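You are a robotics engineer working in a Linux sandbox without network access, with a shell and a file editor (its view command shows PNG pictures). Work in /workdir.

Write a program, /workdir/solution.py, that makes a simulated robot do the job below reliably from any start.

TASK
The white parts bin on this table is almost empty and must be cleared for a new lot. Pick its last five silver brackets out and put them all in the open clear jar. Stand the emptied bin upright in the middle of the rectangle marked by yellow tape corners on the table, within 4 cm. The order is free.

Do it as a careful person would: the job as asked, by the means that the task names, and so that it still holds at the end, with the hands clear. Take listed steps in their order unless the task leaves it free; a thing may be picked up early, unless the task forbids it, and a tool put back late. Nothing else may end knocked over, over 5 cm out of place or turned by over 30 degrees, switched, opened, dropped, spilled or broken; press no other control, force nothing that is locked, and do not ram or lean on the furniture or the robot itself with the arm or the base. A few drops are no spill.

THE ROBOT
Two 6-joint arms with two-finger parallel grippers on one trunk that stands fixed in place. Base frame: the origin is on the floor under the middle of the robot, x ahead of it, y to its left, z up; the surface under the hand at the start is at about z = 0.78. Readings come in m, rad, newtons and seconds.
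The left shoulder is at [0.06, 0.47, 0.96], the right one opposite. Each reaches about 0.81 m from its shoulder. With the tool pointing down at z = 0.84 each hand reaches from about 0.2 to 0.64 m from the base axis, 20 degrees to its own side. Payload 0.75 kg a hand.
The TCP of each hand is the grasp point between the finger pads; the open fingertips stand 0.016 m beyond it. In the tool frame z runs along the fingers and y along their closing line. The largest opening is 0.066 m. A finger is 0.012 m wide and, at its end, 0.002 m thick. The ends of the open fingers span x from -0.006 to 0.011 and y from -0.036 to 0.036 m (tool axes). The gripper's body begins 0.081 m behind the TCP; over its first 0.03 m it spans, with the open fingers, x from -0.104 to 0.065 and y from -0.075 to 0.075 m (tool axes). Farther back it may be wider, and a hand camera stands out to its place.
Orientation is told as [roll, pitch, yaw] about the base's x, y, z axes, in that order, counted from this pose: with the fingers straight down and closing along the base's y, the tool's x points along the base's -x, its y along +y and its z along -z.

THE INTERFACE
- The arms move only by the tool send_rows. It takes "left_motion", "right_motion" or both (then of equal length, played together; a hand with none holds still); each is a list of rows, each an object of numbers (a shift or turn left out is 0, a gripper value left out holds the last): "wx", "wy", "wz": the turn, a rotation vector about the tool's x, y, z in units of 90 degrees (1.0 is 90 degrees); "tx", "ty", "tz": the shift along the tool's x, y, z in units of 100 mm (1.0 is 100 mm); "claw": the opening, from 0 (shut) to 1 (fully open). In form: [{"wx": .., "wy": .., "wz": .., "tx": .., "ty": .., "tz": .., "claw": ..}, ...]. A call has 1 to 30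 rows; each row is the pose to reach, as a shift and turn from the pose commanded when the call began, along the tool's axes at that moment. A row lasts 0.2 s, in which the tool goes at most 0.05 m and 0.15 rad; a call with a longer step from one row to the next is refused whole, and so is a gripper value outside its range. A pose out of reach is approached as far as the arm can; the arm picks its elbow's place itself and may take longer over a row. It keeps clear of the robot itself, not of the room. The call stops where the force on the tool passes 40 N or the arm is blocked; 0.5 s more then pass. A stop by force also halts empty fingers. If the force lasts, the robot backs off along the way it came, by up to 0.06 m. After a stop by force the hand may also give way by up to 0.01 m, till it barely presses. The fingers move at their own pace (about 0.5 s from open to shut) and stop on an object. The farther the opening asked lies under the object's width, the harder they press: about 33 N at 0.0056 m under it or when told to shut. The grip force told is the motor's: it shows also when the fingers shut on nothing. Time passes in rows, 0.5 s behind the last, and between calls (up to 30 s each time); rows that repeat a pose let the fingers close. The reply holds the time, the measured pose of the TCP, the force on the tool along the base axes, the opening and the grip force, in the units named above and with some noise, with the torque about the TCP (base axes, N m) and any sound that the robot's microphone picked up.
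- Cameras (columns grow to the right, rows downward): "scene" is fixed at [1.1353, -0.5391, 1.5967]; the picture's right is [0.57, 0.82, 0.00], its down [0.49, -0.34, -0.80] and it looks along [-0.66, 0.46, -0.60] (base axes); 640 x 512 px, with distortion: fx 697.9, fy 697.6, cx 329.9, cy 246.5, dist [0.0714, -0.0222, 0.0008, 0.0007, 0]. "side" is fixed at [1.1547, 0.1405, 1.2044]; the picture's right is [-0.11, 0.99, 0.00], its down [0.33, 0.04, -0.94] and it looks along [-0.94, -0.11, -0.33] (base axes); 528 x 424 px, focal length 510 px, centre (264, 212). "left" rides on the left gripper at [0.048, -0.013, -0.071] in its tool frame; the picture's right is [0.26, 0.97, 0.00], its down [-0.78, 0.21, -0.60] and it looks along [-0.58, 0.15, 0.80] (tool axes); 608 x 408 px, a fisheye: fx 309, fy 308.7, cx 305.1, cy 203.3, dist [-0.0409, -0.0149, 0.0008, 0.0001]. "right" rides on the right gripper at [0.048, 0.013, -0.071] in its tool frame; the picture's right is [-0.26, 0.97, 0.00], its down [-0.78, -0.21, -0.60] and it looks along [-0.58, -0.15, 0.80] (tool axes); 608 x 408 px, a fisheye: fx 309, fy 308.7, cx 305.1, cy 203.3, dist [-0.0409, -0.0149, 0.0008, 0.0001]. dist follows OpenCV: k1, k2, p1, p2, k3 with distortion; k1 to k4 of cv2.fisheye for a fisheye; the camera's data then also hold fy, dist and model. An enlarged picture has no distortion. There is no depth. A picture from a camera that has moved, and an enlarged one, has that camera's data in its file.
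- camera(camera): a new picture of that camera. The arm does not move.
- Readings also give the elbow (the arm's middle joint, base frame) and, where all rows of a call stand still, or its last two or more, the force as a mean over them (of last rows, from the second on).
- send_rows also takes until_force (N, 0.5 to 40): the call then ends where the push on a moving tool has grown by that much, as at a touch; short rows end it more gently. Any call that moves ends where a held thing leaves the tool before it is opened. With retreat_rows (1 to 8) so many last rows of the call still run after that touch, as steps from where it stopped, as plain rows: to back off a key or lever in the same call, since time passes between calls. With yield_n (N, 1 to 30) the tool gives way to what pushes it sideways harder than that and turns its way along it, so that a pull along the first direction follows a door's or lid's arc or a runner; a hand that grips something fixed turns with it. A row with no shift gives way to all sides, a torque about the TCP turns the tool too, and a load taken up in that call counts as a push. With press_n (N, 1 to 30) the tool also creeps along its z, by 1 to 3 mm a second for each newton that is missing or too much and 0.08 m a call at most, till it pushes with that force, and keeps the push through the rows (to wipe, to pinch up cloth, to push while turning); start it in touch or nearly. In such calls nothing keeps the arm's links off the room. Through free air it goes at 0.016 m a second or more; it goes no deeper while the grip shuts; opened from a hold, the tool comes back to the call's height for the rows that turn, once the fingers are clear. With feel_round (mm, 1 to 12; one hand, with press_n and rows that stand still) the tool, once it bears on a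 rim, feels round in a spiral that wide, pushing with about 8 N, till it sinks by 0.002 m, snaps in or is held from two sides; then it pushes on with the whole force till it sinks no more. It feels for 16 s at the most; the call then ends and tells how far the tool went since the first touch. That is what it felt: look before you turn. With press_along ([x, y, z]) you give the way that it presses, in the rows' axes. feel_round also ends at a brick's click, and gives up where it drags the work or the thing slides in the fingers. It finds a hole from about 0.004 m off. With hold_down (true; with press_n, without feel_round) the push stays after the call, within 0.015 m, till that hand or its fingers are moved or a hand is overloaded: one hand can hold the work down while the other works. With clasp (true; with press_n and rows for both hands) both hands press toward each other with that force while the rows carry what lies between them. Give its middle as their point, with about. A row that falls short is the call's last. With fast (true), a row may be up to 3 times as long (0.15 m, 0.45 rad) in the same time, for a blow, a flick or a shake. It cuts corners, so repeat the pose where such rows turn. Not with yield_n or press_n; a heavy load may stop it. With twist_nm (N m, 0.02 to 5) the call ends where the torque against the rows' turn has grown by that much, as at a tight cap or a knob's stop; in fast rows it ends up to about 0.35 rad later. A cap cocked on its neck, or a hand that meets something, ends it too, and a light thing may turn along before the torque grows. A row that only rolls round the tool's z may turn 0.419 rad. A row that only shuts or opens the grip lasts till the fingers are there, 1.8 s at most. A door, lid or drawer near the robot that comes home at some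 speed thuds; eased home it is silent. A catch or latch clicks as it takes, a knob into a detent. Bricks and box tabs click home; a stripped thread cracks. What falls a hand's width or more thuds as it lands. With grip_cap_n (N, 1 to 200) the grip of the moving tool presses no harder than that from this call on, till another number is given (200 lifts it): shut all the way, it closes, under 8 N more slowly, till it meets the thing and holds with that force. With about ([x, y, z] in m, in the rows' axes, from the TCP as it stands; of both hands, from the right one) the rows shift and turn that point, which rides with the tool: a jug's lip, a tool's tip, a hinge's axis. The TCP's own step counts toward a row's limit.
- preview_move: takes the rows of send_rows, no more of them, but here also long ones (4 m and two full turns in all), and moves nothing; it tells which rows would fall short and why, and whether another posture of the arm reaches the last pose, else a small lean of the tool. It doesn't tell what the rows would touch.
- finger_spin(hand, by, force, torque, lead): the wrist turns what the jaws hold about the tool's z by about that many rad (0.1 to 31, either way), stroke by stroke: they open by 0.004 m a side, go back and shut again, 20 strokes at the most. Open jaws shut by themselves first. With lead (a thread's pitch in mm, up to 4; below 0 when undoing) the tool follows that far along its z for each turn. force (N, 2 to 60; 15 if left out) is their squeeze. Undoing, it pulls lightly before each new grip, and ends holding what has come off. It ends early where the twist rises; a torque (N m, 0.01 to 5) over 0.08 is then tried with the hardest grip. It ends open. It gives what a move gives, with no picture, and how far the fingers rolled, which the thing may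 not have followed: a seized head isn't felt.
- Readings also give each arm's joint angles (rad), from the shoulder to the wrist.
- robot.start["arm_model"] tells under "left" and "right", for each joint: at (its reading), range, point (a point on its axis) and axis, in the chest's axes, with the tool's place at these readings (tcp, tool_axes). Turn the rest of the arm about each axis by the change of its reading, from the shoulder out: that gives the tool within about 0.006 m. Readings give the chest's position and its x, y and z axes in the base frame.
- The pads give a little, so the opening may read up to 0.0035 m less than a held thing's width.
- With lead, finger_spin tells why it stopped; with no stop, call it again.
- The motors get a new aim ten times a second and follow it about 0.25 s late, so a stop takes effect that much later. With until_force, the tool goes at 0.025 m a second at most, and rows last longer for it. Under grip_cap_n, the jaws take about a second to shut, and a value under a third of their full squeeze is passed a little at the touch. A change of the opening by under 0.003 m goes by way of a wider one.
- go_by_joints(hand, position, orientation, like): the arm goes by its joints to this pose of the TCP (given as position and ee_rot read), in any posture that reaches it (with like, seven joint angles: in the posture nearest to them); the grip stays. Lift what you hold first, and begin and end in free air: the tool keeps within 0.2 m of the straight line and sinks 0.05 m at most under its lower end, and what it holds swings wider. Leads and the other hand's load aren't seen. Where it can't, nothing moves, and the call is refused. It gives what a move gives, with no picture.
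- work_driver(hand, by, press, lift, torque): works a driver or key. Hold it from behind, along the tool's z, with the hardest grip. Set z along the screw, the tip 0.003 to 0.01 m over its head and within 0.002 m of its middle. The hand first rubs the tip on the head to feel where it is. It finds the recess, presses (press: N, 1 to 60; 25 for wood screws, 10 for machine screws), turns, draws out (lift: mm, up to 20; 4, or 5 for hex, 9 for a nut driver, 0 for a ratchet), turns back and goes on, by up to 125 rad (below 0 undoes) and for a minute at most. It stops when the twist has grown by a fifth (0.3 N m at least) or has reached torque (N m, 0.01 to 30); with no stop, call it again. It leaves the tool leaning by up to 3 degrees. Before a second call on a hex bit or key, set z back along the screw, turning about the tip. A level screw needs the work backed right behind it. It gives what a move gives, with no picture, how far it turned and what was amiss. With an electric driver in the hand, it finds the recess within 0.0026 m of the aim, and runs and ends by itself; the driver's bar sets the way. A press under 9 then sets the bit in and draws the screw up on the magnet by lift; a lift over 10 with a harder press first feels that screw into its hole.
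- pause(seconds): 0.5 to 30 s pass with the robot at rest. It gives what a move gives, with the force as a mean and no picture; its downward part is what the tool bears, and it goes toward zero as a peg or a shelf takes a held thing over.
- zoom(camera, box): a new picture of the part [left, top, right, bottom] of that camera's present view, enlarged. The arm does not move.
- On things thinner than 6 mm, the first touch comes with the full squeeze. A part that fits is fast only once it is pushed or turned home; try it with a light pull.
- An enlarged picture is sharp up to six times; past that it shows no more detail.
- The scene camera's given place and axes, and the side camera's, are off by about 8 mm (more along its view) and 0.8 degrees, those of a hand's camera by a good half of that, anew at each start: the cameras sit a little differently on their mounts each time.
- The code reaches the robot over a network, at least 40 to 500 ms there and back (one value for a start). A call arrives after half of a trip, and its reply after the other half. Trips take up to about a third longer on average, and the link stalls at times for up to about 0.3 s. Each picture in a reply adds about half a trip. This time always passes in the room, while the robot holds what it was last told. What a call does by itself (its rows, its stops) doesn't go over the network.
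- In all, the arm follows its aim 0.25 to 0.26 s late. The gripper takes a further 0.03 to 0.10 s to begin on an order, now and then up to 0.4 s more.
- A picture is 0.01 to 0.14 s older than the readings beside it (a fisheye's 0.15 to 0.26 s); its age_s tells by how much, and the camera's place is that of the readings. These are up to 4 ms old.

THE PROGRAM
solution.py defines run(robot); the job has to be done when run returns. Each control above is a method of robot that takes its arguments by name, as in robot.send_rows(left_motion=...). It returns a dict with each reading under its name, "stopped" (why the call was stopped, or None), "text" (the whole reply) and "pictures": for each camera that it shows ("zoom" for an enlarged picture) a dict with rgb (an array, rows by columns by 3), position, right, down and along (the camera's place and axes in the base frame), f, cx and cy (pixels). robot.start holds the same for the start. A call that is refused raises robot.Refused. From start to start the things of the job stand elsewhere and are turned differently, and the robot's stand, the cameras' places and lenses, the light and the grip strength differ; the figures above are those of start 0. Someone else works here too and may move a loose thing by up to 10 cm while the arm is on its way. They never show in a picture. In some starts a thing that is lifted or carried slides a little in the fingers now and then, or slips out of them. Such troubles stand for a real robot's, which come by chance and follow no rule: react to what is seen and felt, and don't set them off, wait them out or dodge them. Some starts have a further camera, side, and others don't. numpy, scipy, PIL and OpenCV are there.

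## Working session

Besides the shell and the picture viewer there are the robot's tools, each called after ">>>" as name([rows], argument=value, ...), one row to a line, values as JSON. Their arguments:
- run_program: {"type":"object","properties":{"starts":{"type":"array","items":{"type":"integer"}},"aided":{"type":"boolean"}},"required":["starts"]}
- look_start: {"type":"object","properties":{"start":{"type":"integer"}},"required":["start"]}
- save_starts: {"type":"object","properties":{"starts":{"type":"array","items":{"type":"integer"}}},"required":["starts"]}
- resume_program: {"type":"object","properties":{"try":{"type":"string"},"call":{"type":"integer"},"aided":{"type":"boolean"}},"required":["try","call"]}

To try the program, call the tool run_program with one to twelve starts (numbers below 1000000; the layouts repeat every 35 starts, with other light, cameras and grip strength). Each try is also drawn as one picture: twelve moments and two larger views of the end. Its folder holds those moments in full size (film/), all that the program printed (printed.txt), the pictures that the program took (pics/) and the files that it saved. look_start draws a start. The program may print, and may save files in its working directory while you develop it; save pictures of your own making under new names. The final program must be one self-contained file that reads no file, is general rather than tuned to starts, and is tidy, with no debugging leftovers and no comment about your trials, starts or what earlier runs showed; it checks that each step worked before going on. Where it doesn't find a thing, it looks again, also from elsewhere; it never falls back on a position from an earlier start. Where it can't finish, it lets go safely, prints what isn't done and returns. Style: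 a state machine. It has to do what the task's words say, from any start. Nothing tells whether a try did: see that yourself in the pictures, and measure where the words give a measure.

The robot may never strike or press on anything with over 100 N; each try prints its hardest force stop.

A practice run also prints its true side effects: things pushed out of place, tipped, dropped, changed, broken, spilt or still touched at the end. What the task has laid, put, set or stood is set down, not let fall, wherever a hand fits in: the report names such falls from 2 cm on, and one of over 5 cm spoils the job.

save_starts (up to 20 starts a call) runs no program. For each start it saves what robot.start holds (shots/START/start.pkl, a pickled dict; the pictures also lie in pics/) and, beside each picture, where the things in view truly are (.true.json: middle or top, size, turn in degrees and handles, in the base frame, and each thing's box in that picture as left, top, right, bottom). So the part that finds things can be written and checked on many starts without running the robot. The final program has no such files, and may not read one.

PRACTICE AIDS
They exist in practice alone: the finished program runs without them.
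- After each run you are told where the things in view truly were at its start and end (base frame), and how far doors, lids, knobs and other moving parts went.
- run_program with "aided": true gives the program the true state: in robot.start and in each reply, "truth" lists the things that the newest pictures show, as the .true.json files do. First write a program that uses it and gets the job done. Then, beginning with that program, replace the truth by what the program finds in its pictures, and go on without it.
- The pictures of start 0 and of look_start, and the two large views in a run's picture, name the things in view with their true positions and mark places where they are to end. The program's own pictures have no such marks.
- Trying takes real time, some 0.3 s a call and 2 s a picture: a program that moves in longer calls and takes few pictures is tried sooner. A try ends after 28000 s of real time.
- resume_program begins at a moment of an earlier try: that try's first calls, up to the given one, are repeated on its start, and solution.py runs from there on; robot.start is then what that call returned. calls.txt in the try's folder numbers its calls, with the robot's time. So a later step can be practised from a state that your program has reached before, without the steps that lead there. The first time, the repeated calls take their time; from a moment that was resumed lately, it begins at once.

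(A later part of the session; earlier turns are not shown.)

```bash
cd /workdir && for n in 19 20 22 23; do echo $n; grep -h "down miss" runs/016_start$n/trace.txt | cut -c1-70; done; grep -h "stopped\|!!" runs/013_start9/printed.txt | head -3; cat runs/015_start11/trace.txt | tail -22 | cut -c1-200
```

```text
19
   down miss [0.6, -0.8, 0.5] lead [-3.0, 2.9, -9.5] axes [ 0.  0. -1.
   down miss [0.0, 0.6, 0.6] lead [1.2, -0.9, -6.3] axes [ 0.1  0.  -1
   down miss [1.1, 1.0, 0.3] lead [-1.5, -0.5, -5.7] axes [ 0.18  0.14
   down miss [-0.1, -1.2, 1.6] lead [0.1, 5.2, -10.4] axes [ 0.1  -0.1
   down miss [0.6, -0.6, 1.7] lead [-5.4, 7.2, -12.5] axes [ 0.2   0. 
   down miss [-0.3, -1.3, 1.9] lead [-4.8, 8.8, -12.2] axes [ 0.2  -0.
20
   down miss [-0.4, -0.6, -0.1] lead [-2.3, 2.4, -8.2] axes [ 0.  0. -
   down miss [-0.2, -0.0, -0.2] lead [-2.7, 2.5, -7.5] axes [ 0.  0. -
   down miss [-0.2, -0.8, 0.4] lead [-1.7, 3.3, -8.6] axes [ 0.1  0.  
   down miss [-0.4, -0.6, 0.3] lead [-2.3, 3.1, -8.2] axes [ 0.1  -0.1
   down miss [-0.3, -0.5, 1.3] lead [-2.7, 2.2, -8.6] axes [ 0.2   0. 
   down miss [0.1, -1.0, 1.7] lead [-2.7, 3.7, -8.9] axes [ 0.3  -0.11
22
   down miss [0.0, 0.3, 0.3] lead [-1.9, 3.0, -7.8] axes [ 0.  0. -1.]
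   down miss [0.2, -0.0, 0.2] lead [-2.4, 2.9, -7.5] axes [ 0.  0. -1.
   down miss [0.1, -0.1, 0.8] lead [-3.3, 1.6, -8.0] axes [ 0.  0. -1.
   down miss [-0.2, -0.4, 0.2] lead [-2.2, 3.2, -7.4] axes [ 0.    0.1
   down miss [-1.0, 0.2, -0.4] lead [-0.9, 0.9, -2.9] axes [ 0.1  0.  
   down miss [0.2, 0.1, 0.5] lead [-2.2, 1.3, -4.3] axes [ 0.  0. -1.]
23
   down miss [0.1, 0.3, 0.7] lead [-0.9, 2.8, -8.0] axes [ 0.  0. -1.]
   down miss [-0.5, -0.5, 0.9] lead [-1.4, 3.6, -8.0] axes [ 0.  0. -1
   down miss [1.0, 0.1, 0.7] lead [-1.2, 3.3, -7.4] axes [ 0.2   0.25 
   down miss [1.3, -0.0, -0.1] lead [-3.8, 3.5, -7.4] axes [ 0.1  -0.1
   down miss [-0.8, 0.0, 0.6] lead [-2.2, 1.8, -3.6] axes [ 0.2   0.  
   down miss [0.3, -0.1, 0.5] lead [-2.5, 3.1, -3.3] axes [ 0.2  -0.12
  !! 126 push tcp [0.592 0.103 0.815] ['stopped in row 4 (left hand): the force on the tool passed its limit at 40 N (the readings are from after the ']
  !! 135 push tcp [0.588 0.102 0.814] ['stopped in row 8 (left hand): the force on the tool passed its limit at 40 N (the readings are from after the ']
  !! 144 push tcp [0.591 0.102 0.817] ['stopped in row 8 (left hand): the force on the tool passed its limit at 40 N (the readings are from after the ']
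   mouth miss [0.2, -1.2, 2.6] pitch 0.46 true held-jar [[-1.0, -2.0, -6.0]]
106 choose_bracket t 138.5 left hand [ 0.399  -0.0773  0.9094] w 0.0209 F 17
   brackets [(0.36, [0.4546, 0.0593], -90, 0.0)] [154, 154]
108 search_table t 140.8 left hand [0.3967 0.07   0.9307] w 0.0658 F 26
108 plan_push t 140.8 left hand [0.3967 0.07   0.9307] w 0.0658 F 0
   route [[0.418, 0.042], [0.553, 0.037], [0.565, -0.04]] jams 0
110 push t 140.8 left hand [0.3967 0.07   0.9307] w 0.0658 F 0
   bin [0.4182 0.042  0.7792] -1 [([0.42, 0.049, 0.813], -90.0)]
   left 121.7 lead [4.7, 0.4, -3.3] F [-11.7, 15.7, 3.7] [([0.438, 0.048, 0.813], -91.0)]
   left 82.7 lead [5.7, 1.1, -3.2] F [-13.2, 15.3, 2.9] [([0.477, 0.047, 0.813], -91.0)]
   left 43.3 lead [6.3, 1.7, -2.1] F [-15.0, 15.7, 1.6] [([0.515, 0.046, 0.813], -91.0)]
   left 2.1 lead [5.2, 3.2, -0.5] F [-17.8, 17.8, 1.8] [([0.556, 0.045, 0.813], -91.0)]
120 plan_push t 159.3 left hand [0.454  0.0428 0.9039] w 0.0658 F 25
   route [[0.555, 0.036], [0.566, -0.04]] jams 0
122 push t 159.3 left hand [0.454  0.0428 0.9039] w 0.0658 F 0
   bin [0.5554 0.0357 0.779 ] -2 [([0.556, 0.045, 0.813], -91.0)]
   left 61.7 lead [0.3, -4.6, -2.2] F [-16.4, 14.1, 3.5] [([0.556, 0.023, 0.813], -92.0)]
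   left 23.0 lead [-2.7, -6.2, -0.9] F [-18.9, 16.9, 4.2] [([0.557, -0.014, 0.813], -92.0)]
   left 0.7 lead [-3.1, -7.0, -0.5] F [-19.3, 18.9, 3.8] [([0.556, -0.036, 0.813], -92.0)]
130 plan_push t 174.7 left hand [0.5608 0.0583 0.901 ] w 0.0658 F 27
131 finish t 174.7 left hand [0.5608 0.0583 0.901 ] w 0.0658 F 0
   bin [ 0.5546 -0.0454  0.7802] -3 [([0.556, -0.036, 0.813], -92.0)]
```

```bash
cd /workdir; ls; wc -l src/*; cat build.sh; cat src/core.py
```

```text
__pycache__
build.sh
fitfinger.py
fitfinger2.py
fitshape.py
geo.py
hook_data.py
hook_full.py
lib.py
lib0.py
mont.py
mounts.pkl
pics
probe1.py
probe2.py
probe3.py
probe4.py
probe5.py
probe6.py
probe7.py
probe8.py
runs
shots
solution.py
src
src_v1
start0
t1.py
t10.py
t11.py
t2.py
t3.py
t4.py
t5.py
t6.py
t7.py
t8.py
t9.py
tab.py
v
  156 src/arm.py
   59 src/arm0.py
  305 src/core.py
  170 src/core0.py
   57 src/dev.py
  347 src/job.py
  182 src/see.py
 1276 total
cd /workdir && cat src/core.py src/see.py src/arm.py src/job.py src/dev.py $1 > solution.py && python3 -m py_compile solution.py
"""Empties the parts bin into the jar and moves the bin onto the tape marks.

The joint readings are some millimetres and degrees off, so every target is measured with a hand
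camera against the fingertips. Things are found by matching models of their outlines. The bin's
tapered walls squeeze out of a pinch, so it is slid along the table with two fingertips.
"""
import collections
import copy
import itertools

import cv2
import numpy as np
from scipy.ndimage import map_coordinates
from scipy.spatial.transform import Rotation

# The workplace and the things of the job, in metres.
TABLE_Z = 0.78
WORK_MIDDLE, WORK_REACH = np.array([0.45, 0.0, TABLE_Z]), 0.27
BRACKET_COUNT = 5
BRACKET_HALF = np.array([0.017, 0.007, 0.0045])
BIN_HALF = np.array([0.060, 0.0635])
BIN_MOUTH_HALF = np.array([0.0545, 0.0582])
BIN_FLOOR_HALF = np.array([0.0417, 0.0455])
BIN_HEIGHT, BIN_FLOOR = 0.066, 0.040
JAR_RADIUS, JAR_MOUTH, JAR_HEIGHT = 0.038, 0.027, 0.083
RING_RADIUS, RING_Z = 0.0305, 0.069
TAPE_HALF = np.array([0.056, 0.095])

# The robot. TIP is the point between the fingertips, from the TCP; WRIST is counted from TIP.
FULL_OPENING = 0.066
TIP = np.array([0.0028, 0.0, 0.016])
WRIST = np.array([-0.0028, 0.0, -0.216])
TOOL_DOWN = np.diag([-1.0, 1.0, -1.0])
UP = np.array([0.0, 0.0, 1.0])
UPPER_ARM, FOREARM = 0.306, 0.297
TRAVEL_Z = TABLE_Z + 0.145

# Fixtures stand right behind the tape marks. So the bin is aimed BIN_SHORT before their middle,
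# and it starts across them BIN_LANE before it.
BIN_SHORT, BIN_LANE, BIN_NEAR, BIN_ALLOWED = 0.010, 0.026, 0.024, 0.04
MOST_VISITS = 30


# Geometry

def turn(vector):
    return Rotation.from_rotvec(vector).as_matrix()


def turn_between(a, b):
    return Rotation.from_matrix(b @ a.T).as_rotvec()


def unit(v):
    return v / (np.linalg.norm(v, axis=-1, keepdims=True) + 1e-12)


def wrapped(angle, period=2 * np.pi):
    return (angle + period / 2) % period - period / 2


def apart(a, b):
    """The level distance between points."""
    return np.linalg.norm((np.asarray(a) - b)[..., :2], axis=-1)


class Pose:
    """A position p and axes R. Calling it takes points from its own frame to the outer one."""

    def __init__(self, position, axes=np.eye(3)):
        self.p, self.R = np.array(position, float), np.array(axes, float)

    def __call__(self, points):
        return np.asarray(points) @ self.R.T + self.p

    def __matmul__(self, other):
        return Pose(self(other.p), self.R @ other.R)

    def __add__(self, shift):
        return Pose(self.p + shift, self.R)

    def inverse(self):
        return Pose(-self.R.T @ self.p, self.R.T)

    def nudged(self, step):
        return Pose(self.p + step[:3], turn(step[3:]) @ self.R)

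    def at_height(self, z):
        return Pose([self.p[0], self.p[1], z], self.R)

    @property
    def yaw(self):
        return np.arctan2(self.R[1, 0], self.R[0, 0])


def turned_about(point, axes):
    return Pose(point - axes @ point, axes)


class Outline:
    """Points on a thing's edges, the way each edge runs, and the way to its brighter side."""

    def __init__(self, *parts):
        self.points, self.along, self.across = (np.vstack(column) for column in zip(*parts))


def line(start, end, across, count):
    start, end = np.array(start, float), np.array(end, float)
    return np.linspace(start, end, count), np.tile(unit(end - start), (count, 1)), np.tile(across, (count, 1))


def circle(middle, radius, count):
    angles = np.arange(count) * 2 * np.pi / count
    outward = np.c_[np.cos(angles), np.sin(angles), np.zeros(count)]
    return middle + radius * outward, np.cross(UP, outward), outward


def rectangle(half, z, count):
    (a, b), k = half, 0.92
    return ([line((s * a, -k * b, z), (s * a, k * b, z), (s, 0, 0), count) for s in (-1, 1)]
            + [line((-k * a, s * b, z), (k * a, s * b, z), (0, s, 0), count) for s in (-1, 1)])


# Pictures

def sample(image, pixels, outside=np.nan):
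    return map_coordinates(image, [pixels[..., 1], pixels[..., 0]], order=1, cval=outside)


class View:
    """A picture with its camera. clear marks the pixels that the robot's own hand doesn't hide."""

    def __init__(self, picture):
        self.lens, self.rgb = picture, picture["rgb"].astype(np.float32)
        axes = np.array([picture["right"], picture["down"], picture["along"]]).T
        self.pose = Pose(picture["position"], Rotation.from_matrix(axes).as_matrix())
        self.shading = np.log(cv2.GaussianBlur(self.rgb.mean(2), (0, 0), 0.8) + 25)
        self.clear = np.ones(self.shading.shape, np.float32)
        self.hand = None

    def project(self, points):
        local = (np.asarray(points) - self.pose.p) @ self.pose.R
        x, y, z = local[..., 0], local[..., 1], local[..., 2]
        lens = self.lens
        if lens.get("model") == "fisheye":
            r = np.hypot(x, y) + 1e-12
            angle = np.minimum(np.arctan2(r, z), 1.5)
            scale = angle * np.polyval([*lens["dist"][::-1], 1], angle ** 2) / r
            a, b = x * scale, y * scale
        else:
            a, b = x / np.maximum(z, 1e-3), y / np.maximum(z, 1e-3)
            if "dist" in lens:
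                k1, k2, p1, p2, k3 = lens["dist"]
                r2 = np.minimum(a * a + b * b, 1.5)
                scale = np.polyval([k3, k2, k1, 1], r2)
                a, b = (a * scale + 2 * p1 * a * b + p2 * (r2 + 2 * a * a),
                        b * scale + p1 * (r2 + 2 * b * b) + 2 * p2 * a * b)
        return np.stack([lens["cx"] + lens["f"] * a, lens["cy"] + lens.get("fy", lens["f"]) * b], -1)

    def shows(self, points):
        return sample(self.clear, self.project(points), 0.0) > 0.99

    def pixel_size(self, point):
        return np.linalg.norm(point - self.pose.p) / self.lens["f"]

    def moved(self, change):
        other = copy.copy(self)
        other.pose = change @ self.pose
        other.hand = self.hand and change @ self.hand
        return other

    def without(self, points):
        """The view with the hull of these points hidden."""
        other = copy.copy(self)
        other.clear = self.clear.copy()
        cv2.fillConvexPoly(other.clear, cv2.convexHull(self.project(points).round().astype(np.int32)), 0.0)
        return other

    def tint(self, weights, width):
        """How much more of a colour the streaks under width pixels have than their surroundings."""
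        rgb = cv2.GaussianBlur(self.rgb, (0, 0), 0.7)
        colour = rgb @ np.float32(weights) / (rgb.mean(2) + 40)
        size = int(width) | 1
        return cv2.morphologyEx(colour, cv2.MORPH_TOPHAT, cv2.getStructuringElement(cv2.MORPH_ELLIPSE, (size, size)))


class Search:
    """Slides shapes over a square of the table and scores them on the picture as seen from above.

    response turns the picture, mapped onto a level plane, into the field that the shapes sum up.
    """

    def __init__(self, view, image, response, middle, reach, size, cell):
        self.view, self.response, self.middle, self.cell = view, response, middle, cell
        self.image = cv2.GaussianBlur(image, (0, 0), max(0.3, 0.4 * cell / view.pixel_size(middle)))
        self.steps, self.margin = int(reach / cell), int(size / cell) + 2
        self.fields = {}
        self.best = np.full((2 * self.steps + 1,) * 2, -1.0, np.float32)
        self.winner = np.zeros(self.best.shape, int)
        self.shapes = []

    def field(self, level):
        if level not in self.fields:
            n = self.steps + self.margin
            grid = np.mgrid[-n:n + 1, -n:n + 1, level:level + 1][..., 0].transpose(1, 2, 0)
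            pixels = self.view.project(self.middle + grid * [self.cell, self.cell, 0.001]).astype(np.float32)
            patch = cv2.remap(self.image, pixels, None, cv2.INTER_LINEAR, borderMode=cv2.BORDER_REPLICATE)
            self.fields[level] = self.response(patch, cv2.remap(self.view.clear, pixels, None, cv2.INTER_LINEAR) > 0.99)
        return self.fields[level]

    def score(self, points, weights):
        """The mean of the field under these points, counted from the square's middle, at every place."""
        total, n = 0, len(self.best)
        for (i, j), level, weight in zip(np.rint(points[:, :2] / self.cell).astype(int) + self.margin,
                                         np.rint(points[:, 2] * 500).astype(int) * 2, weights.tolist()):
            total += weight * self.field(level)[i:i + n, j:j + n]
        return total.real / len(points)

    def add(self, pose, score):
        self.winner[score > self.best] = len(self.shapes)
        self.best = np.maximum(self.best, score)
        self.shapes.append(pose)

    def edge_score(self, pose, outline, visible, order):
        """Order 1 asks for edges that are brighter on the outline's side, order 2 for any edges."""
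        along, across = outline.along[visible] @ pose.R.T, outline.across[visible] @ pose.R.T
        sight = self.view.pose.p - self.middle
        along = along - along[:, 2:] * sight / sight[2]
        normals = along[:, 1] - 1j * along[:, 0]
        normals *= np.where(normals.real * across[:, 0] + normals.imag * across[:, 1] < 0, -1, 1)
        return self.score(pose(outline.points[visible]), np.conj(normals / (abs(normals) + 1e-9)) ** order)

    def peaks(self, count, spacing):
        best = self.best.copy()
        cells = np.indices(best.shape).transpose(1, 2, 0)
        for _ in range(count):
            top = np.unravel_index(best.argmax(), best.shape)
            shift = np.r_[(np.array(top) - self.steps) * self.cell, 0]
            yield float(best[top]), self.shapes[self.winner[top]] + self.middle + shift
            best[apart(cells, top) * self.cell < spacing] = -1


def edge_response(order, faint, blur):
    def response(patch, clear):
        gx, gy = np.gradient(patch)
        slope = np.hypot(gx, gy) + 1e-9
        field = ((gx + 1j * gy) / slope) ** order * clear * slope / (slope + faint)
        return cv2.GaussianBlur(field.real, (0, 0), blur) + 1j * cv2.GaussianBlur(field.imag, (0, 0), blur)
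    return response


def colour_response(full, slack):
    def response(patch, clear):
        field = cv2.dilate(np.clip(patch / full, 0, 1) * clear, np.ones((slack, slack), np.uint8))
        field = cv2.GaussianBlur(field, (0, 0), 1.0)
        return field - cv2.blur(field, (6 * slack + 1,) * 2)
    return response


def edge_normals(view, outline, pose):
    pixels = view.project(pose(outline.points))
    along = view.project(pose(outline.points + 1e-4 * outline.along)) - pixels
    across = view.project(pose(outline.points + 1e-4 * outline.across)) - pixels
    normals = unit(along[:, ::-1] * [-1, 1])
    return pixels, normals * np.sign((normals * across).sum(1))[:, None]


def fit_outline(view, image, outline, guess, spread, reaches, visible=None, ridge=False, least=0.03):
    """Pulls an outline onto the image's edges or ridges, looking so many pixels far in each round.

    spread is how far the guess may be off in its six freedoms. Gives the pose, which points lie on
    an edge, and which points the picture can show at all.
    """
    pose, spread = guess, np.array(spread, float)
    for reach in reaches:
        pixels, normals = edge_normals(view, outline, pose)
        offsets = np.arange(-reach - 1, reach + 1.01, 0.25)
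        probes = pixels[:, None] + offsets[:, None] * normals[:, None]
        profile = sample(image, probes)
        signal = np.nan_to_num(profile[:, 4:-4] if ridge else profile[:, 8:] - profile[:, :-8])
        signal *= sample(view.clear, probes[:, 4:-4], 0.0) > 0.99
        offsets = offsets[4:-4]
        best = (signal * (1 - 0.5 * (offsets / reach) ** 2)).argmax(1)
        near = np.abs(offsets - offsets[best][:, None]) <= (reach if ridge else 1.25)
        peak = (signal * near).max(1)
        mass = np.maximum(signal * near - (0.5 if ridge else 0.7) * peak[:, None], 0) + 1e-9
        targets = pixels + ((mass * offsets).sum(1) / mass.sum(1))[:, None] * normals
        seen = view.shows(pose(outline.points)) & (visible(pose) if visible else True)
        weights = seen * (peak > least) * np.clip(peak / (3 * least), 0, 1)

        def misses(at):
            return ((view.project(at(outline.points)) - targets) * normals).sum(1)

        for _ in range(4):
            miss = misses(pose)
            slope = np.array([misses(pose.nudged(1e-5 * e)) - miss for e in np.eye(6)]).T / 1e-5
            w = weights / (1 + (miss / (0.25 * reach)) ** 2)
            drift = np.r_[pose.p - guess.p, turn_between(guess.R, pose.R)]
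            pose = pose.nudged(-np.linalg.solve(slope.T @ (w[:, None] * slope) + np.diag(spread ** -2),
                                                slope.T @ (w * miss) + drift / spread ** 2))
    good = (weights > 0) & (np.abs(misses(pose)) < (2.0 if ridge else 1.2))
    if not ridge:
        along = normals[:, ::-1] * [-1, 1]
        good &= np.abs(sample(image, targets + along, 0.0) - sample(image, targets - along, 0.0)) < 0.35 * peak
    return pose, good, seen
```

```bash
cd /workdir; cat src/see.py
```

```text
# Finding the things

BIN_OUTLINE = Outline(*rectangle(BIN_FLOOR_HALF, BIN_FLOOR, 20), *rectangle(BIN_MOUTH_HALF, BIN_HEIGHT, 20))
RING_OUTLINE = Outline(circle(RING_Z * UP, RING_RADIUS, 72))


def headings(step, span):
    return [Pose(np.zeros(3), turn(yaw * UP)) for yaw in np.radians(np.arange(-span / 2, span / 2, step))]


def doubt(view):
    """How far a thing's pose in this view may be from a level pose on the table."""
    return [0.01, 0.01, 0.008, 0.04, 0.04, 0.1] if view.hand else [0.01, 0.01, 0.003, 0.008, 0.008, 0.1]


def over_bin_wall(view, pose, points):
    """Which points, given in the bin's frame, the camera sees through the bin's mouth."""
    eye = pose.inverse()(view.pose.p)
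    at_rim = points + (eye - points) * ((BIN_HEIGHT - points[:, 2:]) / (eye[2] - points[:, 2:]))
    return (points[:, 2] >= BIN_HEIGHT) | (np.abs(at_rim[:, :2]) < BIN_MOUTH_HALF - 0.0025).all(1)


def find_bin(view, middle, reach):
    """The bin's pose at the middle of its underside, or None."""
    search = Search(view, view.shading, edge_response(1, 0.03, 0.8), middle, reach, 0.08, 0.002)
    for pose in headings(6, 180):
        search.add(pose, search.edge_score(pose, BIN_OUTLINE, over_bin_wall(view, pose + middle, BIN_OUTLINE.points), 1))
    scale = max(1.0, 0.002 / view.pixel_size(middle))
    reaches = [max(2, k * scale) for k in (3.5, 2.5, 1.5)] + [3, 2]
    found, most = None, 0
    for (_, guess), quarter in itertools.product(search.peaks(4, 0.012), (0, np.pi / 2)):
        pose, good, seen = fit_outline(view, view.shading, BIN_OUTLINE, guess.nudged(np.r_[0, 0, 0, quarter * UP]),
                                       doubt(view), reaches, lambda at: over_bin_wall(view, at, BIN_OUTLINE.points))
        merit = good.sum() - 0.5 * (seen & ~good).sum()
        level = pose.R[2, 2] > 0.98 and abs(pose.p[2] - middle[2]) < 0.03
        if merit > most and level and good.sum() > 0.68 * seen.sum():
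            found, most = pose, merit
            DBG['bin'] = (good.sum(), seen.sum(), good.reshape(8, -1).sum(1), merit, pose)
    return found if most > 50 else None


def find_jar(view, middle, reach):
    """The jar's pose at the middle of its underside, found by the blue ring on its neck, or None."""
    size = view.pixel_size(middle + RING_Z * UP)
    blue = view.tint([-0.75, -0.25, 1], 0.012 / size)
    search = Search(view, blue, colour_response(0.2, 3), middle, reach, RING_RADIUS, 0.002)
    search.add(Pose(np.zeros(3)), search.score(RING_OUTLINE.points, np.ones(len(RING_OUTLINE.points))))
    reaches = [max(3, k / size) for k in (0.008, 0.005, 0.004, 0.003)]
    found, most = None, 0
    for _, guess in search.peaks(4, 0.012):
        pose, good, seen = fit_outline(view, blue, RING_OUTLINE, guess, doubt(view), reaches, ridge=True, least=0.06)
        merit = good.sum() - 0.5 * (seen & ~good).sum()
        if merit > most and pose.R[2, 2] > 0.98 and abs(pose(RING_Z * UP)[2] - RING_Z - middle[2]) < 0.025:
            found, most = pose, merit
            DBG['jar'] = (good.sum(), seen.sum())
    return found if most > 20 else None


def find_tape(view, middle, reach):
    """The middle of the rectangle that the yellow corners mark, or None. Its x runs along the short sides."""
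    x, y = TAPE_HALF - 0.0033
    corner = np.r_[np.linspace((x, y, 0), (x - 0.013, y, 0), 5), np.linspace((x, y - 0.003, 0), (x, y - 0.021, 0), 7)]
    points = np.vstack([corner * (a, b, 1) for a in (-1, 1) for b in (-1, 1)])
    yellow = view.tint([0.4, 0.6, -1], 0.022 / view.pixel_size(middle))
    search = Search(view, yellow, colour_response(0.15, 3), middle, reach, 0.11, 0.002)
    for pose in headings(2, 180):
        search.add(pose, search.score(pose(points), np.ones(len(points))))
    _, pose = next(search.peaks(1, 0.0))
    cells = np.rint((pose(points) - middle)[:, :2] / search.cell).astype(int) + search.steps + search.margin
    corners = search.field(0)[cells[:, 0], cells[:, 1]].reshape(4, -1).mean(1)
    DBG['tape'] = corners
    return pose if (corners > 0.25).sum() >= 3 else None


def finger_outline(opening):
    parts = []
    for s in (-1, 1):
        y = opening / 2
        parts += [line((-0.0034, s * y, 0), (0.0033, s * y, 0), (0, -s, 1), 6),
                  line((0.0053, s * (y + 0.003), -0.002), (0.0115, s * (y + 0.0152), -0.032), (1, -0.3 * s, 0.3), 12),
                  line((-0.0056, s * (y + 0.0002), -0.002), (-0.0208, s * (y + 0.0043), -0.045), (-0.3, -s, 0), 12)]
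    return Outline(*parts)


def finger_sections(opening):
    """Corner points of cuts through both fingers, from the tips to the hand: fingers by cuts by corners."""
    cuts = [(0.0, -0.0049, 0.0048, 0.0, 0.0022), (-0.042, -0.0198, 0.0137, 0.003, 0.0195),
            (-0.056, -0.025, 0.029, 0.004, 0.022), (-0.076, -0.025, 0.029, 0.004, 0.022)]
    corners = np.array([[[(x, side * (opening / 2 + y), z) for x in (x0, x1) for y in (y0, y1)]
                         for z, x0, x1, y0, y1 in cuts] for side in (-1, 1)])
    return np.concatenate([np.linspace(corners[:, i], corners[:, i + 1], n, endpoint=i == 2, axis=1)
                           for i, n in enumerate((14, 3, 3))], axis=1)


def find_fingers(view, opening):
    """Where the fingertips truly are in a hand camera's view, or None."""
    outline = finger_outline(opening)
    _, normals = edge_normals(view, outline, view.hand)
    shifts = np.mgrid[-15:16:1.5, -15:16:1.5, -18:19:2].reshape(3, -1).T * 0.001
    pixels = view.project(view.hand(outline.points + shifts[:, None]))
    image = cv2.GaussianBlur(view.shading, (0, 0), 2)
    rise = np.nan_to_num(sample(image, pixels + 4 * normals) - sample(image, pixels - 4 * normals))
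    guess = view.hand @ Pose(shifts[np.clip(rise, -1, 0.7).mean(1).argmax()])
    pose, good, _ = fit_outline(view, view.shading, outline, guess, [0.004] * 3 + [0.006] * 3, (6, 4, 3, 2))
    DBG['fingers'] = good.mean()
    return pose if good.mean() > 0.65 else None


def hide_fingers(view, opening):
    hidden = np.zeros(view.clear.shape, np.uint8)
    for finger in view.project(view.hand(finger_sections(opening))).round().astype(np.int32):
        for a, b in zip(finger, finger[1:]):
            cv2.fillConvexPoly(hidden, cv2.convexHull(np.r_[a, b]), 1)
    rows, columns = np.indices(hidden.shape)
    hidden[np.hypot(columns - view.lens["cx"], rows - view.lens["cy"]) > 0.98 * view.lens["f"]] = 1
    view.clear = 1 - cv2.dilate(hidden, np.ones((7, 7), np.uint8)).astype(np.float32)


# A bracket is a Z of three plates; each is given by its lowest and highest corner.
BRACKET_PLATES = np.array([[(-17, -7, -4.5), (1, 7, -2.5)], [(-1, -7, -4.5), (1, 7, 4.5)],
                           [(-1, -7, 2.5), (17, 7, 4.5)]]) * 0.001


def bracket_outlines(on_side):
    """A bracket's edges, and the lines that prolong the long ones. Parts have equally many points."""
    if on_side:
        sides = [(s, y, s * z) for s in (-1, 1) for z in (2.5, 4.5) for y in (-7, 7)]
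        parts = [line((s * 15, y, z), (s * 2, y, z), UP, 8) for s, y, z in sides]
        parts += [line((x, -5, z), (x, 5, z), UP, 8) for x, z in ((-17, -3.5), (-1, 4.5), (1, -4.5), (17, 3.5))]
        parts += [line((x, y, -2.5), (x, y, 2.5), UP, 4) for x in (-1, 1) for y in (-7, 7)]
    else:
        plates = ((-1, -2.5), (1, 4.5))
        sides = [(s, y, z) for s, z in plates for y in (-7, 7)]
        parts = [line((s * 14, y, z), (s * 3, y, z), UP, 8) for s, y, z in sides]
        parts += [line((s * 17, -4.5, z), (s * 17, 4.5, z), UP, 8) for s, z in plates]
        parts += [circle((s * 10, 0, z), 2.4, 8) for s, z in plates]
        parts += [line((0, -6, 4.5), (0, 6, 4.5), UP, 8)]
    outlines = Outline(*parts), Outline(*(line((s * 20, y, z), (s * 27, y, z), UP, 3) for s, y, z in sides))
    for outline in outlines:
        outline.points = outline.points * 0.001
    return outlines


BRACKET_RESTS = [(Pose(0.0045 * UP, turn([0, tilt, 0])), *bracket_outlines(False)) for tilt in (0, 0.41)]
BRACKET_RESTS += [(Pose(0.007 * UP, turn([roll, 0, 0])), *bracket_outlines(True)) for roll in (np.pi / 2, -np.pi / 2)]


def unhidden_by_plates(points, eye):
    """Which points of a bracket its own plates leave in sight."""
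    way = unit(eye - points) + 1e-9
    ends = (BRACKET_PLATES[:, :, None] + np.array([1e-4, -1e-4])[:, None, None] - points) / way
    enters, leaves = ends.min(1).max(2), ends.max(1).min(2)
    return ~((leaves > enters) & (leaves > 0.001)).any(0)


def box_corners(half):
    return np.array(list(itertools.product((-1, 1), repeat=3))) * half


def find_brackets(view, middle, reach, most, least=0.42):
    """The poses of up to so many brackets on the level surface round middle, the clearest first.

    Both halves of a bracket have to show, and edges that run on past its ends count against it.
    """
    found = []
    while len(found) < most:
        search = Search(view, view.shading, edge_response(2, FAINT, BLUR), middle, reach, 0.029, 0.0007)
        for (rest, outline, beyond), heading in itertools.product(BRACKET_RESTS, headings(7.5, 360)):
            pose = heading @ rest
            visible = unhidden_by_plates(outline.points, pose.inverse()(view.pose.p - middle))
            a, b = (search.edge_score(pose, outline, visible & (s * outline.points[:, 0] > -0.0005), 2) for s in (-1, 1))
            search.add(pose, (a + b) / 2 - MU * np.abs(a - b) - LAM * np.maximum(search.edge_score(pose, beyond, slice(None), 2), 0))
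        score, pose = next(search.peaks(1, 0.0))
        DBG.setdefault('brackets', []).append((score, pose))
        if score < least:
            break
        found.append(pose)
        view = view.without(pose(box_corners(BRACKET_HALF + 0.0005)))
    return found
FAINT, LAM, BLUR, MU = 0.02, 1.0, 0.7, 0.25
```

```bash
cd /workdir; cat src/arm.py; cat src/dev.py
```

```text
# Moving

def leaning(heading, pitch, roll=0.0):
    """Tool axes that face the heading, with the fingertips tipped ahead by pitch and to the left by roll."""
    return turn(heading * UP) @ turn([roll, 0, 0]) @ turn([0, -pitch, 0]) @ TOOL_DOWN


def hand_points(opening):
    """Points all over the fingers and the underside of the gripper, counted from the fingertips."""
    body = np.mgrid[-0.107:0.063:9j, -0.075:0.075:9j, -0.097:-0.096:1j].reshape(3, -1).T
    camera = np.mgrid[0.03:0.07:3j, -0.035:0.035:4j, -0.076:-0.075:1j].reshape(3, -1).T
    return np.vstack([finger_sections(opening).reshape(-1, 3), body, camera])


class Arm:
    """An arm with its camera. Its poses are those of the point between the fingertips.

    skew is the turn from the hand's axes as they are read to its true ones.
    """

    def __init__(self, robot, side):
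        self.robot, self.side, self.reply = robot, side, robot.start
        self.shoulder = np.add(robot.start["chest position"], robot.start["arm_model"][side]["point"][1])
        self.skew = np.eye(3)
        self.command = self.hand
        self.told_mount = self.hand.inverse() @ View(robot.start["pictures"][side]).pose
        self.mount, self.calibrated = self.told_mount, False

    @property
    def hand(self):
        axes = Rotation.from_euler("xyz", self.reply[self.side + "_ee_rot"]).as_matrix() @ TOOL_DOWN
        return Pose(self.reply[self.side + "_position"] + axes @ TIP, self.skew @ axes)

    @property
    def opening(self):
        return self.reply[self.side + "_grip_width"]

    @property
    def holds(self):
        return self.opening > 0.0015

    def bearing(self, point):
        return np.arctan2(point[1] - self.shoulder[1], point[0] - self.shoulder[0])

    def strain(self, pose):
        """How awkward a pose is: 0 for an easy one, infinite where the arm can't take it."""
        wrist = pose(WRIST) - self.shoulder
        stretch = np.linalg.norm(wrist)
        if not 0.25 < stretch < 0.585:
            return np.inf
        droop = np.arccos((stretch ** 2 + FOREARM ** 2 - UPPER_ARM ** 2) / (2 * stretch * FOREARM))
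        forearm = turn(droop * unit(np.cross(UP, wrist))) @ unit(wrist)
        straight_wrist = forearm @ pose.R[:, 2] > np.cos(0.22)
        twisted = abs(wrapped(pose.yaw + np.pi - self.bearing(pose.p))) > 2.0
        if straight_wrist or twisted:
            return np.inf
        return np.arccos(np.clip(-pose.R[2, 2], -1, 1)) ** 2 + 150 * max(0.0, stretch - 0.54) ** 2

    def correct(self, axes):
        """Takes it that the hand is truly turned by this much more than was thought."""
        self.skew = axes @ self.skew
        self.command = Pose(self.command.p, axes @ self.command.R)

    def rows(self, poses, opening):
        def tcp(pose):
            return Pose(pose.p, self.skew.T @ pose.R) @ Pose(-TIP)

        origin, rows = tcp(self.command).inverse(), []
        for pose in poses:
            local = origin @ tcp(pose)
            values = np.r_[local.p * 10, Rotation.from_matrix(local.R).as_rotvec() / (np.pi / 2)]
            rows.append(dict(zip(("tx", "ty", "tz", "wx", "wy", "wz"), values.tolist())))
            if opening is not None:
                rows[-1]["claw"] = float(opening / FULL_OPENING)
        return rows

    def move(self, *goals, opening=None, step=0.03, rest=0):
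        """Commands straight lines through the goals, then rests. Tells whether nothing cut that short."""
        path, start = [], self.command
        for goal in goals:
            change = np.r_[goal.p - start.p, turn_between(start.R, goal.R)]
            count = int(np.ceil(max(np.linalg.norm(change[:3]) / step, np.linalg.norm(change[3:]) / 0.13)))
            path += [start.nudged(change * (i + 1) / count) for i in range(count)]
            start = goal
        path += [start] * rest
        for first in range(0, len(path), 30):
            part = path[first:first + 30]
            self.reply = self.robot.send_rows(**{self.side + "_motion": self.rows(part, opening)})
            self.command = part[-1]
            if self.reply["stopped"] or "out of reach" in self.reply["text"]:
                self.command = self.hand
                return False
        return True

    def grip(self, opening):
        self.move(opening=opening, rest=2)

    def settle(self, goal, tolerance, tries=4, step=0.012):
        """Goes the last way by the readings, as the soft joints trail the command."""
        for _ in range(tries):
            miss = goal.p - self.hand.p
            if np.linalg.norm(miss) < tolerance:
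                break
            lead = self.command.p - self.hand.p - np.clip(0.15 * miss * UP, -0.004, 0)
            if not self.move(Pose(goal.p + np.clip(lead, -0.014, 0.03), goal.R), step=step):
                return False
        return True

    def rise(self, step=0.03):
        """Goes straight up till the fingertips are well above the jar."""
        for _ in range(3):
            if self.hand.p[2] > TRAVEL_Z - 0.025:
                return True
            if not self.move(self.command.at_height(max(TRAVEL_Z + 0.005, self.command.p[2] + 0.015)), step=step):
                return False
        return False

    def withdraw(self, aside):
        """Leaves a thing upward and aside. A hand that starts to rise sags toward its shoulder."""
        self.move(Pose(self.hand.p + aside + 0.035 * UP, self.command.R), step=0.02)
        return self.rise()

    def travel(self, goal, opening=None):
        """Goes over everything on the table to the goal and comes to rest there."""
        above = goal.at_height(max(goal.p[2], TRAVEL_Z))
        return self.rise() and self.move(above, goal, opening=opening, rest=2)

    def viewpoint(self, point, distance, swing=0.0):
        """The easiest pose whose camera has the point ahead of the fingers, or None."""
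        spot = self.mount.p + distance * unit(np.array([-0.31, -2 * self.mount.p[1], 1.0]))
        poses = [Pose(point - axes @ spot, axes) for axes in
                 (leaning(share * self.bearing(point) + swing, pitch) for share in (0.3, 1) for pitch in np.arange(0, 0.8, 0.1))]
        best = min((pose for pose in poses if pose.p[2] > TRAVEL_Z - 0.035), key=self.strain, default=None)
        return best if best and self.strain(best) < np.inf else None

    def picture(self):
        view = View(self.robot.camera(camera=self.side)["pictures"][self.side])
        read = view.pose @ self.told_mount.inverse()
        view.hand = Pose(read.p, self.skew @ read.R)
        view.pose = view.hand @ self.mount
        return view

    def look(self):
        view = self.picture()
        hide_fingers(view, self.opening)
        return view

    def calibrate(self):
        """Finds how the camera sits on the hand from the outline of the open fingers."""
        view = self.picture()
        fingers = find_fingers(view, self.opening)
        if fingers:
            self.mount, self.calibrated = fingers.inverse() @ view.pose, True
        return self.calibrated


import pickle
DBG = {}
LOG = []
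class Spy:
    def __init__(s,r): s.r=r; s.start=r.start; s.T=r.start.get('truth',[]); s.n=0; s.tag=''; s.old=s.pos(s.T); s.tip=np.zeros(3); s.Refused=r.Refused; s.fmax=0
    def pos(s,T): return [(t['name'],np.array(t['centre']),t['yaw'],t['tilt']) for t in T if t['name'] in('steel bracket','sample jar','white parts bin','jar lid')]
    def __getattr__(s,k):
        def f(**kw):
            r=getattr(s.r,k)(**kw); s.n+=1; s.T=r.get('truth',[]); new=s.pos(s.T)
            side='right' if 'right_motion' in kw else 'left'
            if k=='send_rows': s.tip=np.array(r[side+'_position']); s.fmax=max(s.fmax,np.linalg.norm(r[side+'_wrist_force']))
            jar=[c for n,c,_,_ in new if n=='sample jar']; moved=[]
            for n,c,y,t in new:
                d=min([np.linalg.norm(c-c0) for n0,c0,_,_ in s.old if n0==n] or [0])
                if n=='steel bracket' and (np.linalg.norm(c-s.tip)<0.025 or any(apart(c,j)<0.036 for j in jar) or k!='send_rows'): continue
                if d>0.003 and not(n in('white parts bin','steel bracket') and s.tag=='push'): moved.append(f'{n.split()[-1]} {c.tolist()} {y:.0f}/{t} d{d*1000:.0f}')
            if moved and s.tag not in('quiet','carry'): print('  MOVED',s.n,s.tag,'tcp',s.tip.round(3),'; '.join(moved))
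            s.old=new
            if r.get('stopped') or 'out of reach' in r['text'] or ('heard' in r['text'] and s.tag not in('release','carry')): print('  !!',s.n,s.tag,'tcp',s.tip.round(3),[l[:110] for l in r['text'].split('\n') if 'reach' in l or 'heard' in l or 'stopped' in l])
            return r
        return f
    def get(s,n): return [t for t in s.T if t['name']==n]
def mm(x): return (np.asarray(x)*1000).round(1).tolist()
FULL=open('trace.txt','w')
def say(*a): print(*a,file=FULL,flush=True)
def TRACE(job,what,*a):
    S=job.robot; arm=job.arm
    if callable(what):
        S.tag=what.__name__; say(S.n,S.tag,'t',arm.reply['time'],arm.side,'hand',arm.hand.p.round(4),'w',arm.opening,'F',round(S.fmax)); S.fmax=0
        if S.tag=='choose_bracket' and job.visits[S.tag]==1: say('   skew',np.degrees(turn_between(np.eye(3),arm.skew)).round(1),'table',round(job.table,4),'bin',job.bin.p,'jar',job.jar.p,'tape',job.tape.p,'fixed',job.fixed,'calib',arm.calibrated,mm(arm.mount.p-arm.told_mount.p))
        if S.tag in('push','finish'): say('   bin',job.bin and job.bin.p,job.bin and round(np.degrees(job.bin.yaw)),[(t['centre'],t['yaw']) for t in S.get('white parts bin')])
        if S.tag=='finish': print('visits',dict(job.visits))
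        return
    if a and isinstance(a[0],View):
        v=a[0]; LOG.append(dict(n=S.n,what=what,side=arm.side,pose=(v.pose.p,v.pose.R),hand=v.hand and (v.hand.p,v.hand.R),opening=arm.opening,arg=a[1].p if isinstance(a[1],Pose) else a[1],truth=S.T,bin=(job.bin.p,job.bin.R),jar=job.jar.p))
        pickle.dump(LOG,open('views.pkl','wb'))
    if what in('brackets','hover','table'):
        say('  ',what,[(round(sc,2),P.p[:2].round(4).tolist(),round(np.degrees(P.yaw)),float(round(P.R[2,2],1))) for sc,P in DBG.pop('brackets',[])],[int(x) for x in DBG['bin'][:2]] if what=='brackets' else '')
    if what=='route': say('   route',[c[:2].round(3).tolist() for c in a[0]],'jams',job.jams)
    if what=='pushed': say('   left',mm(a[0]),'lead',mm(arm.command.p-arm.hand.p),'F',arm.reply[arm.side+'_wrist_force'],[(t['centre'],t['yaw']) for t in S.get('white parts bin')])
    if what=='down': say('   down miss',mm(arm.hand.p-job.grasp.p),'lead',mm(arm.command.p-arm.hand.p),'axes',job.grasp.R[:,2].round(2))
    if what=='jar': say('   jar',a[1] and mm(a[1](RING_Z*UP)-RING_Z*UP-job.jar.p),[int(x) for x in DBG.pop('jar',())])
    if what=='mouth' and a[0]:
        J=S.get('sample jar'); held=[t for t in S.get('steel bracket') if np.linalg.norm(np.array(t['centre'])-arm.hand.p)<0.03]
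        say('   mouth miss',mm(arm.hand.p-a[0].p),'pitch',round(np.arccos(-a[0].R[2,2]),2),'true held-jar',[mm(np.array(t['centre'])-[*J[0]['centre'][:2],0.863]) for t in held] if J else '')
def HOOK(job): pass
def run(robot):
    np.set_printoptions(suppress=True,linewidth=250,precision=4)
    S=Spy(robot)
    if 'arm_model' not in S.start or 'scene' not in S.start['pictures'] or 'right' not in S.start['pictures']:
        S.start=dict(S.pause(seconds=0.5)); S.start['arm_model']=pickle.load(open('/workdir/shots/0/start.pkl','rb'))['arm_model']; S.start['pictures']={}
        for c in('scene','side','left','right'):
            try: S.start['pictures'][c]=S.camera(camera=c)['pictures'][c]
            except robot.Refused: pass
    job=Job(S); HOOK(job); job.run()
```

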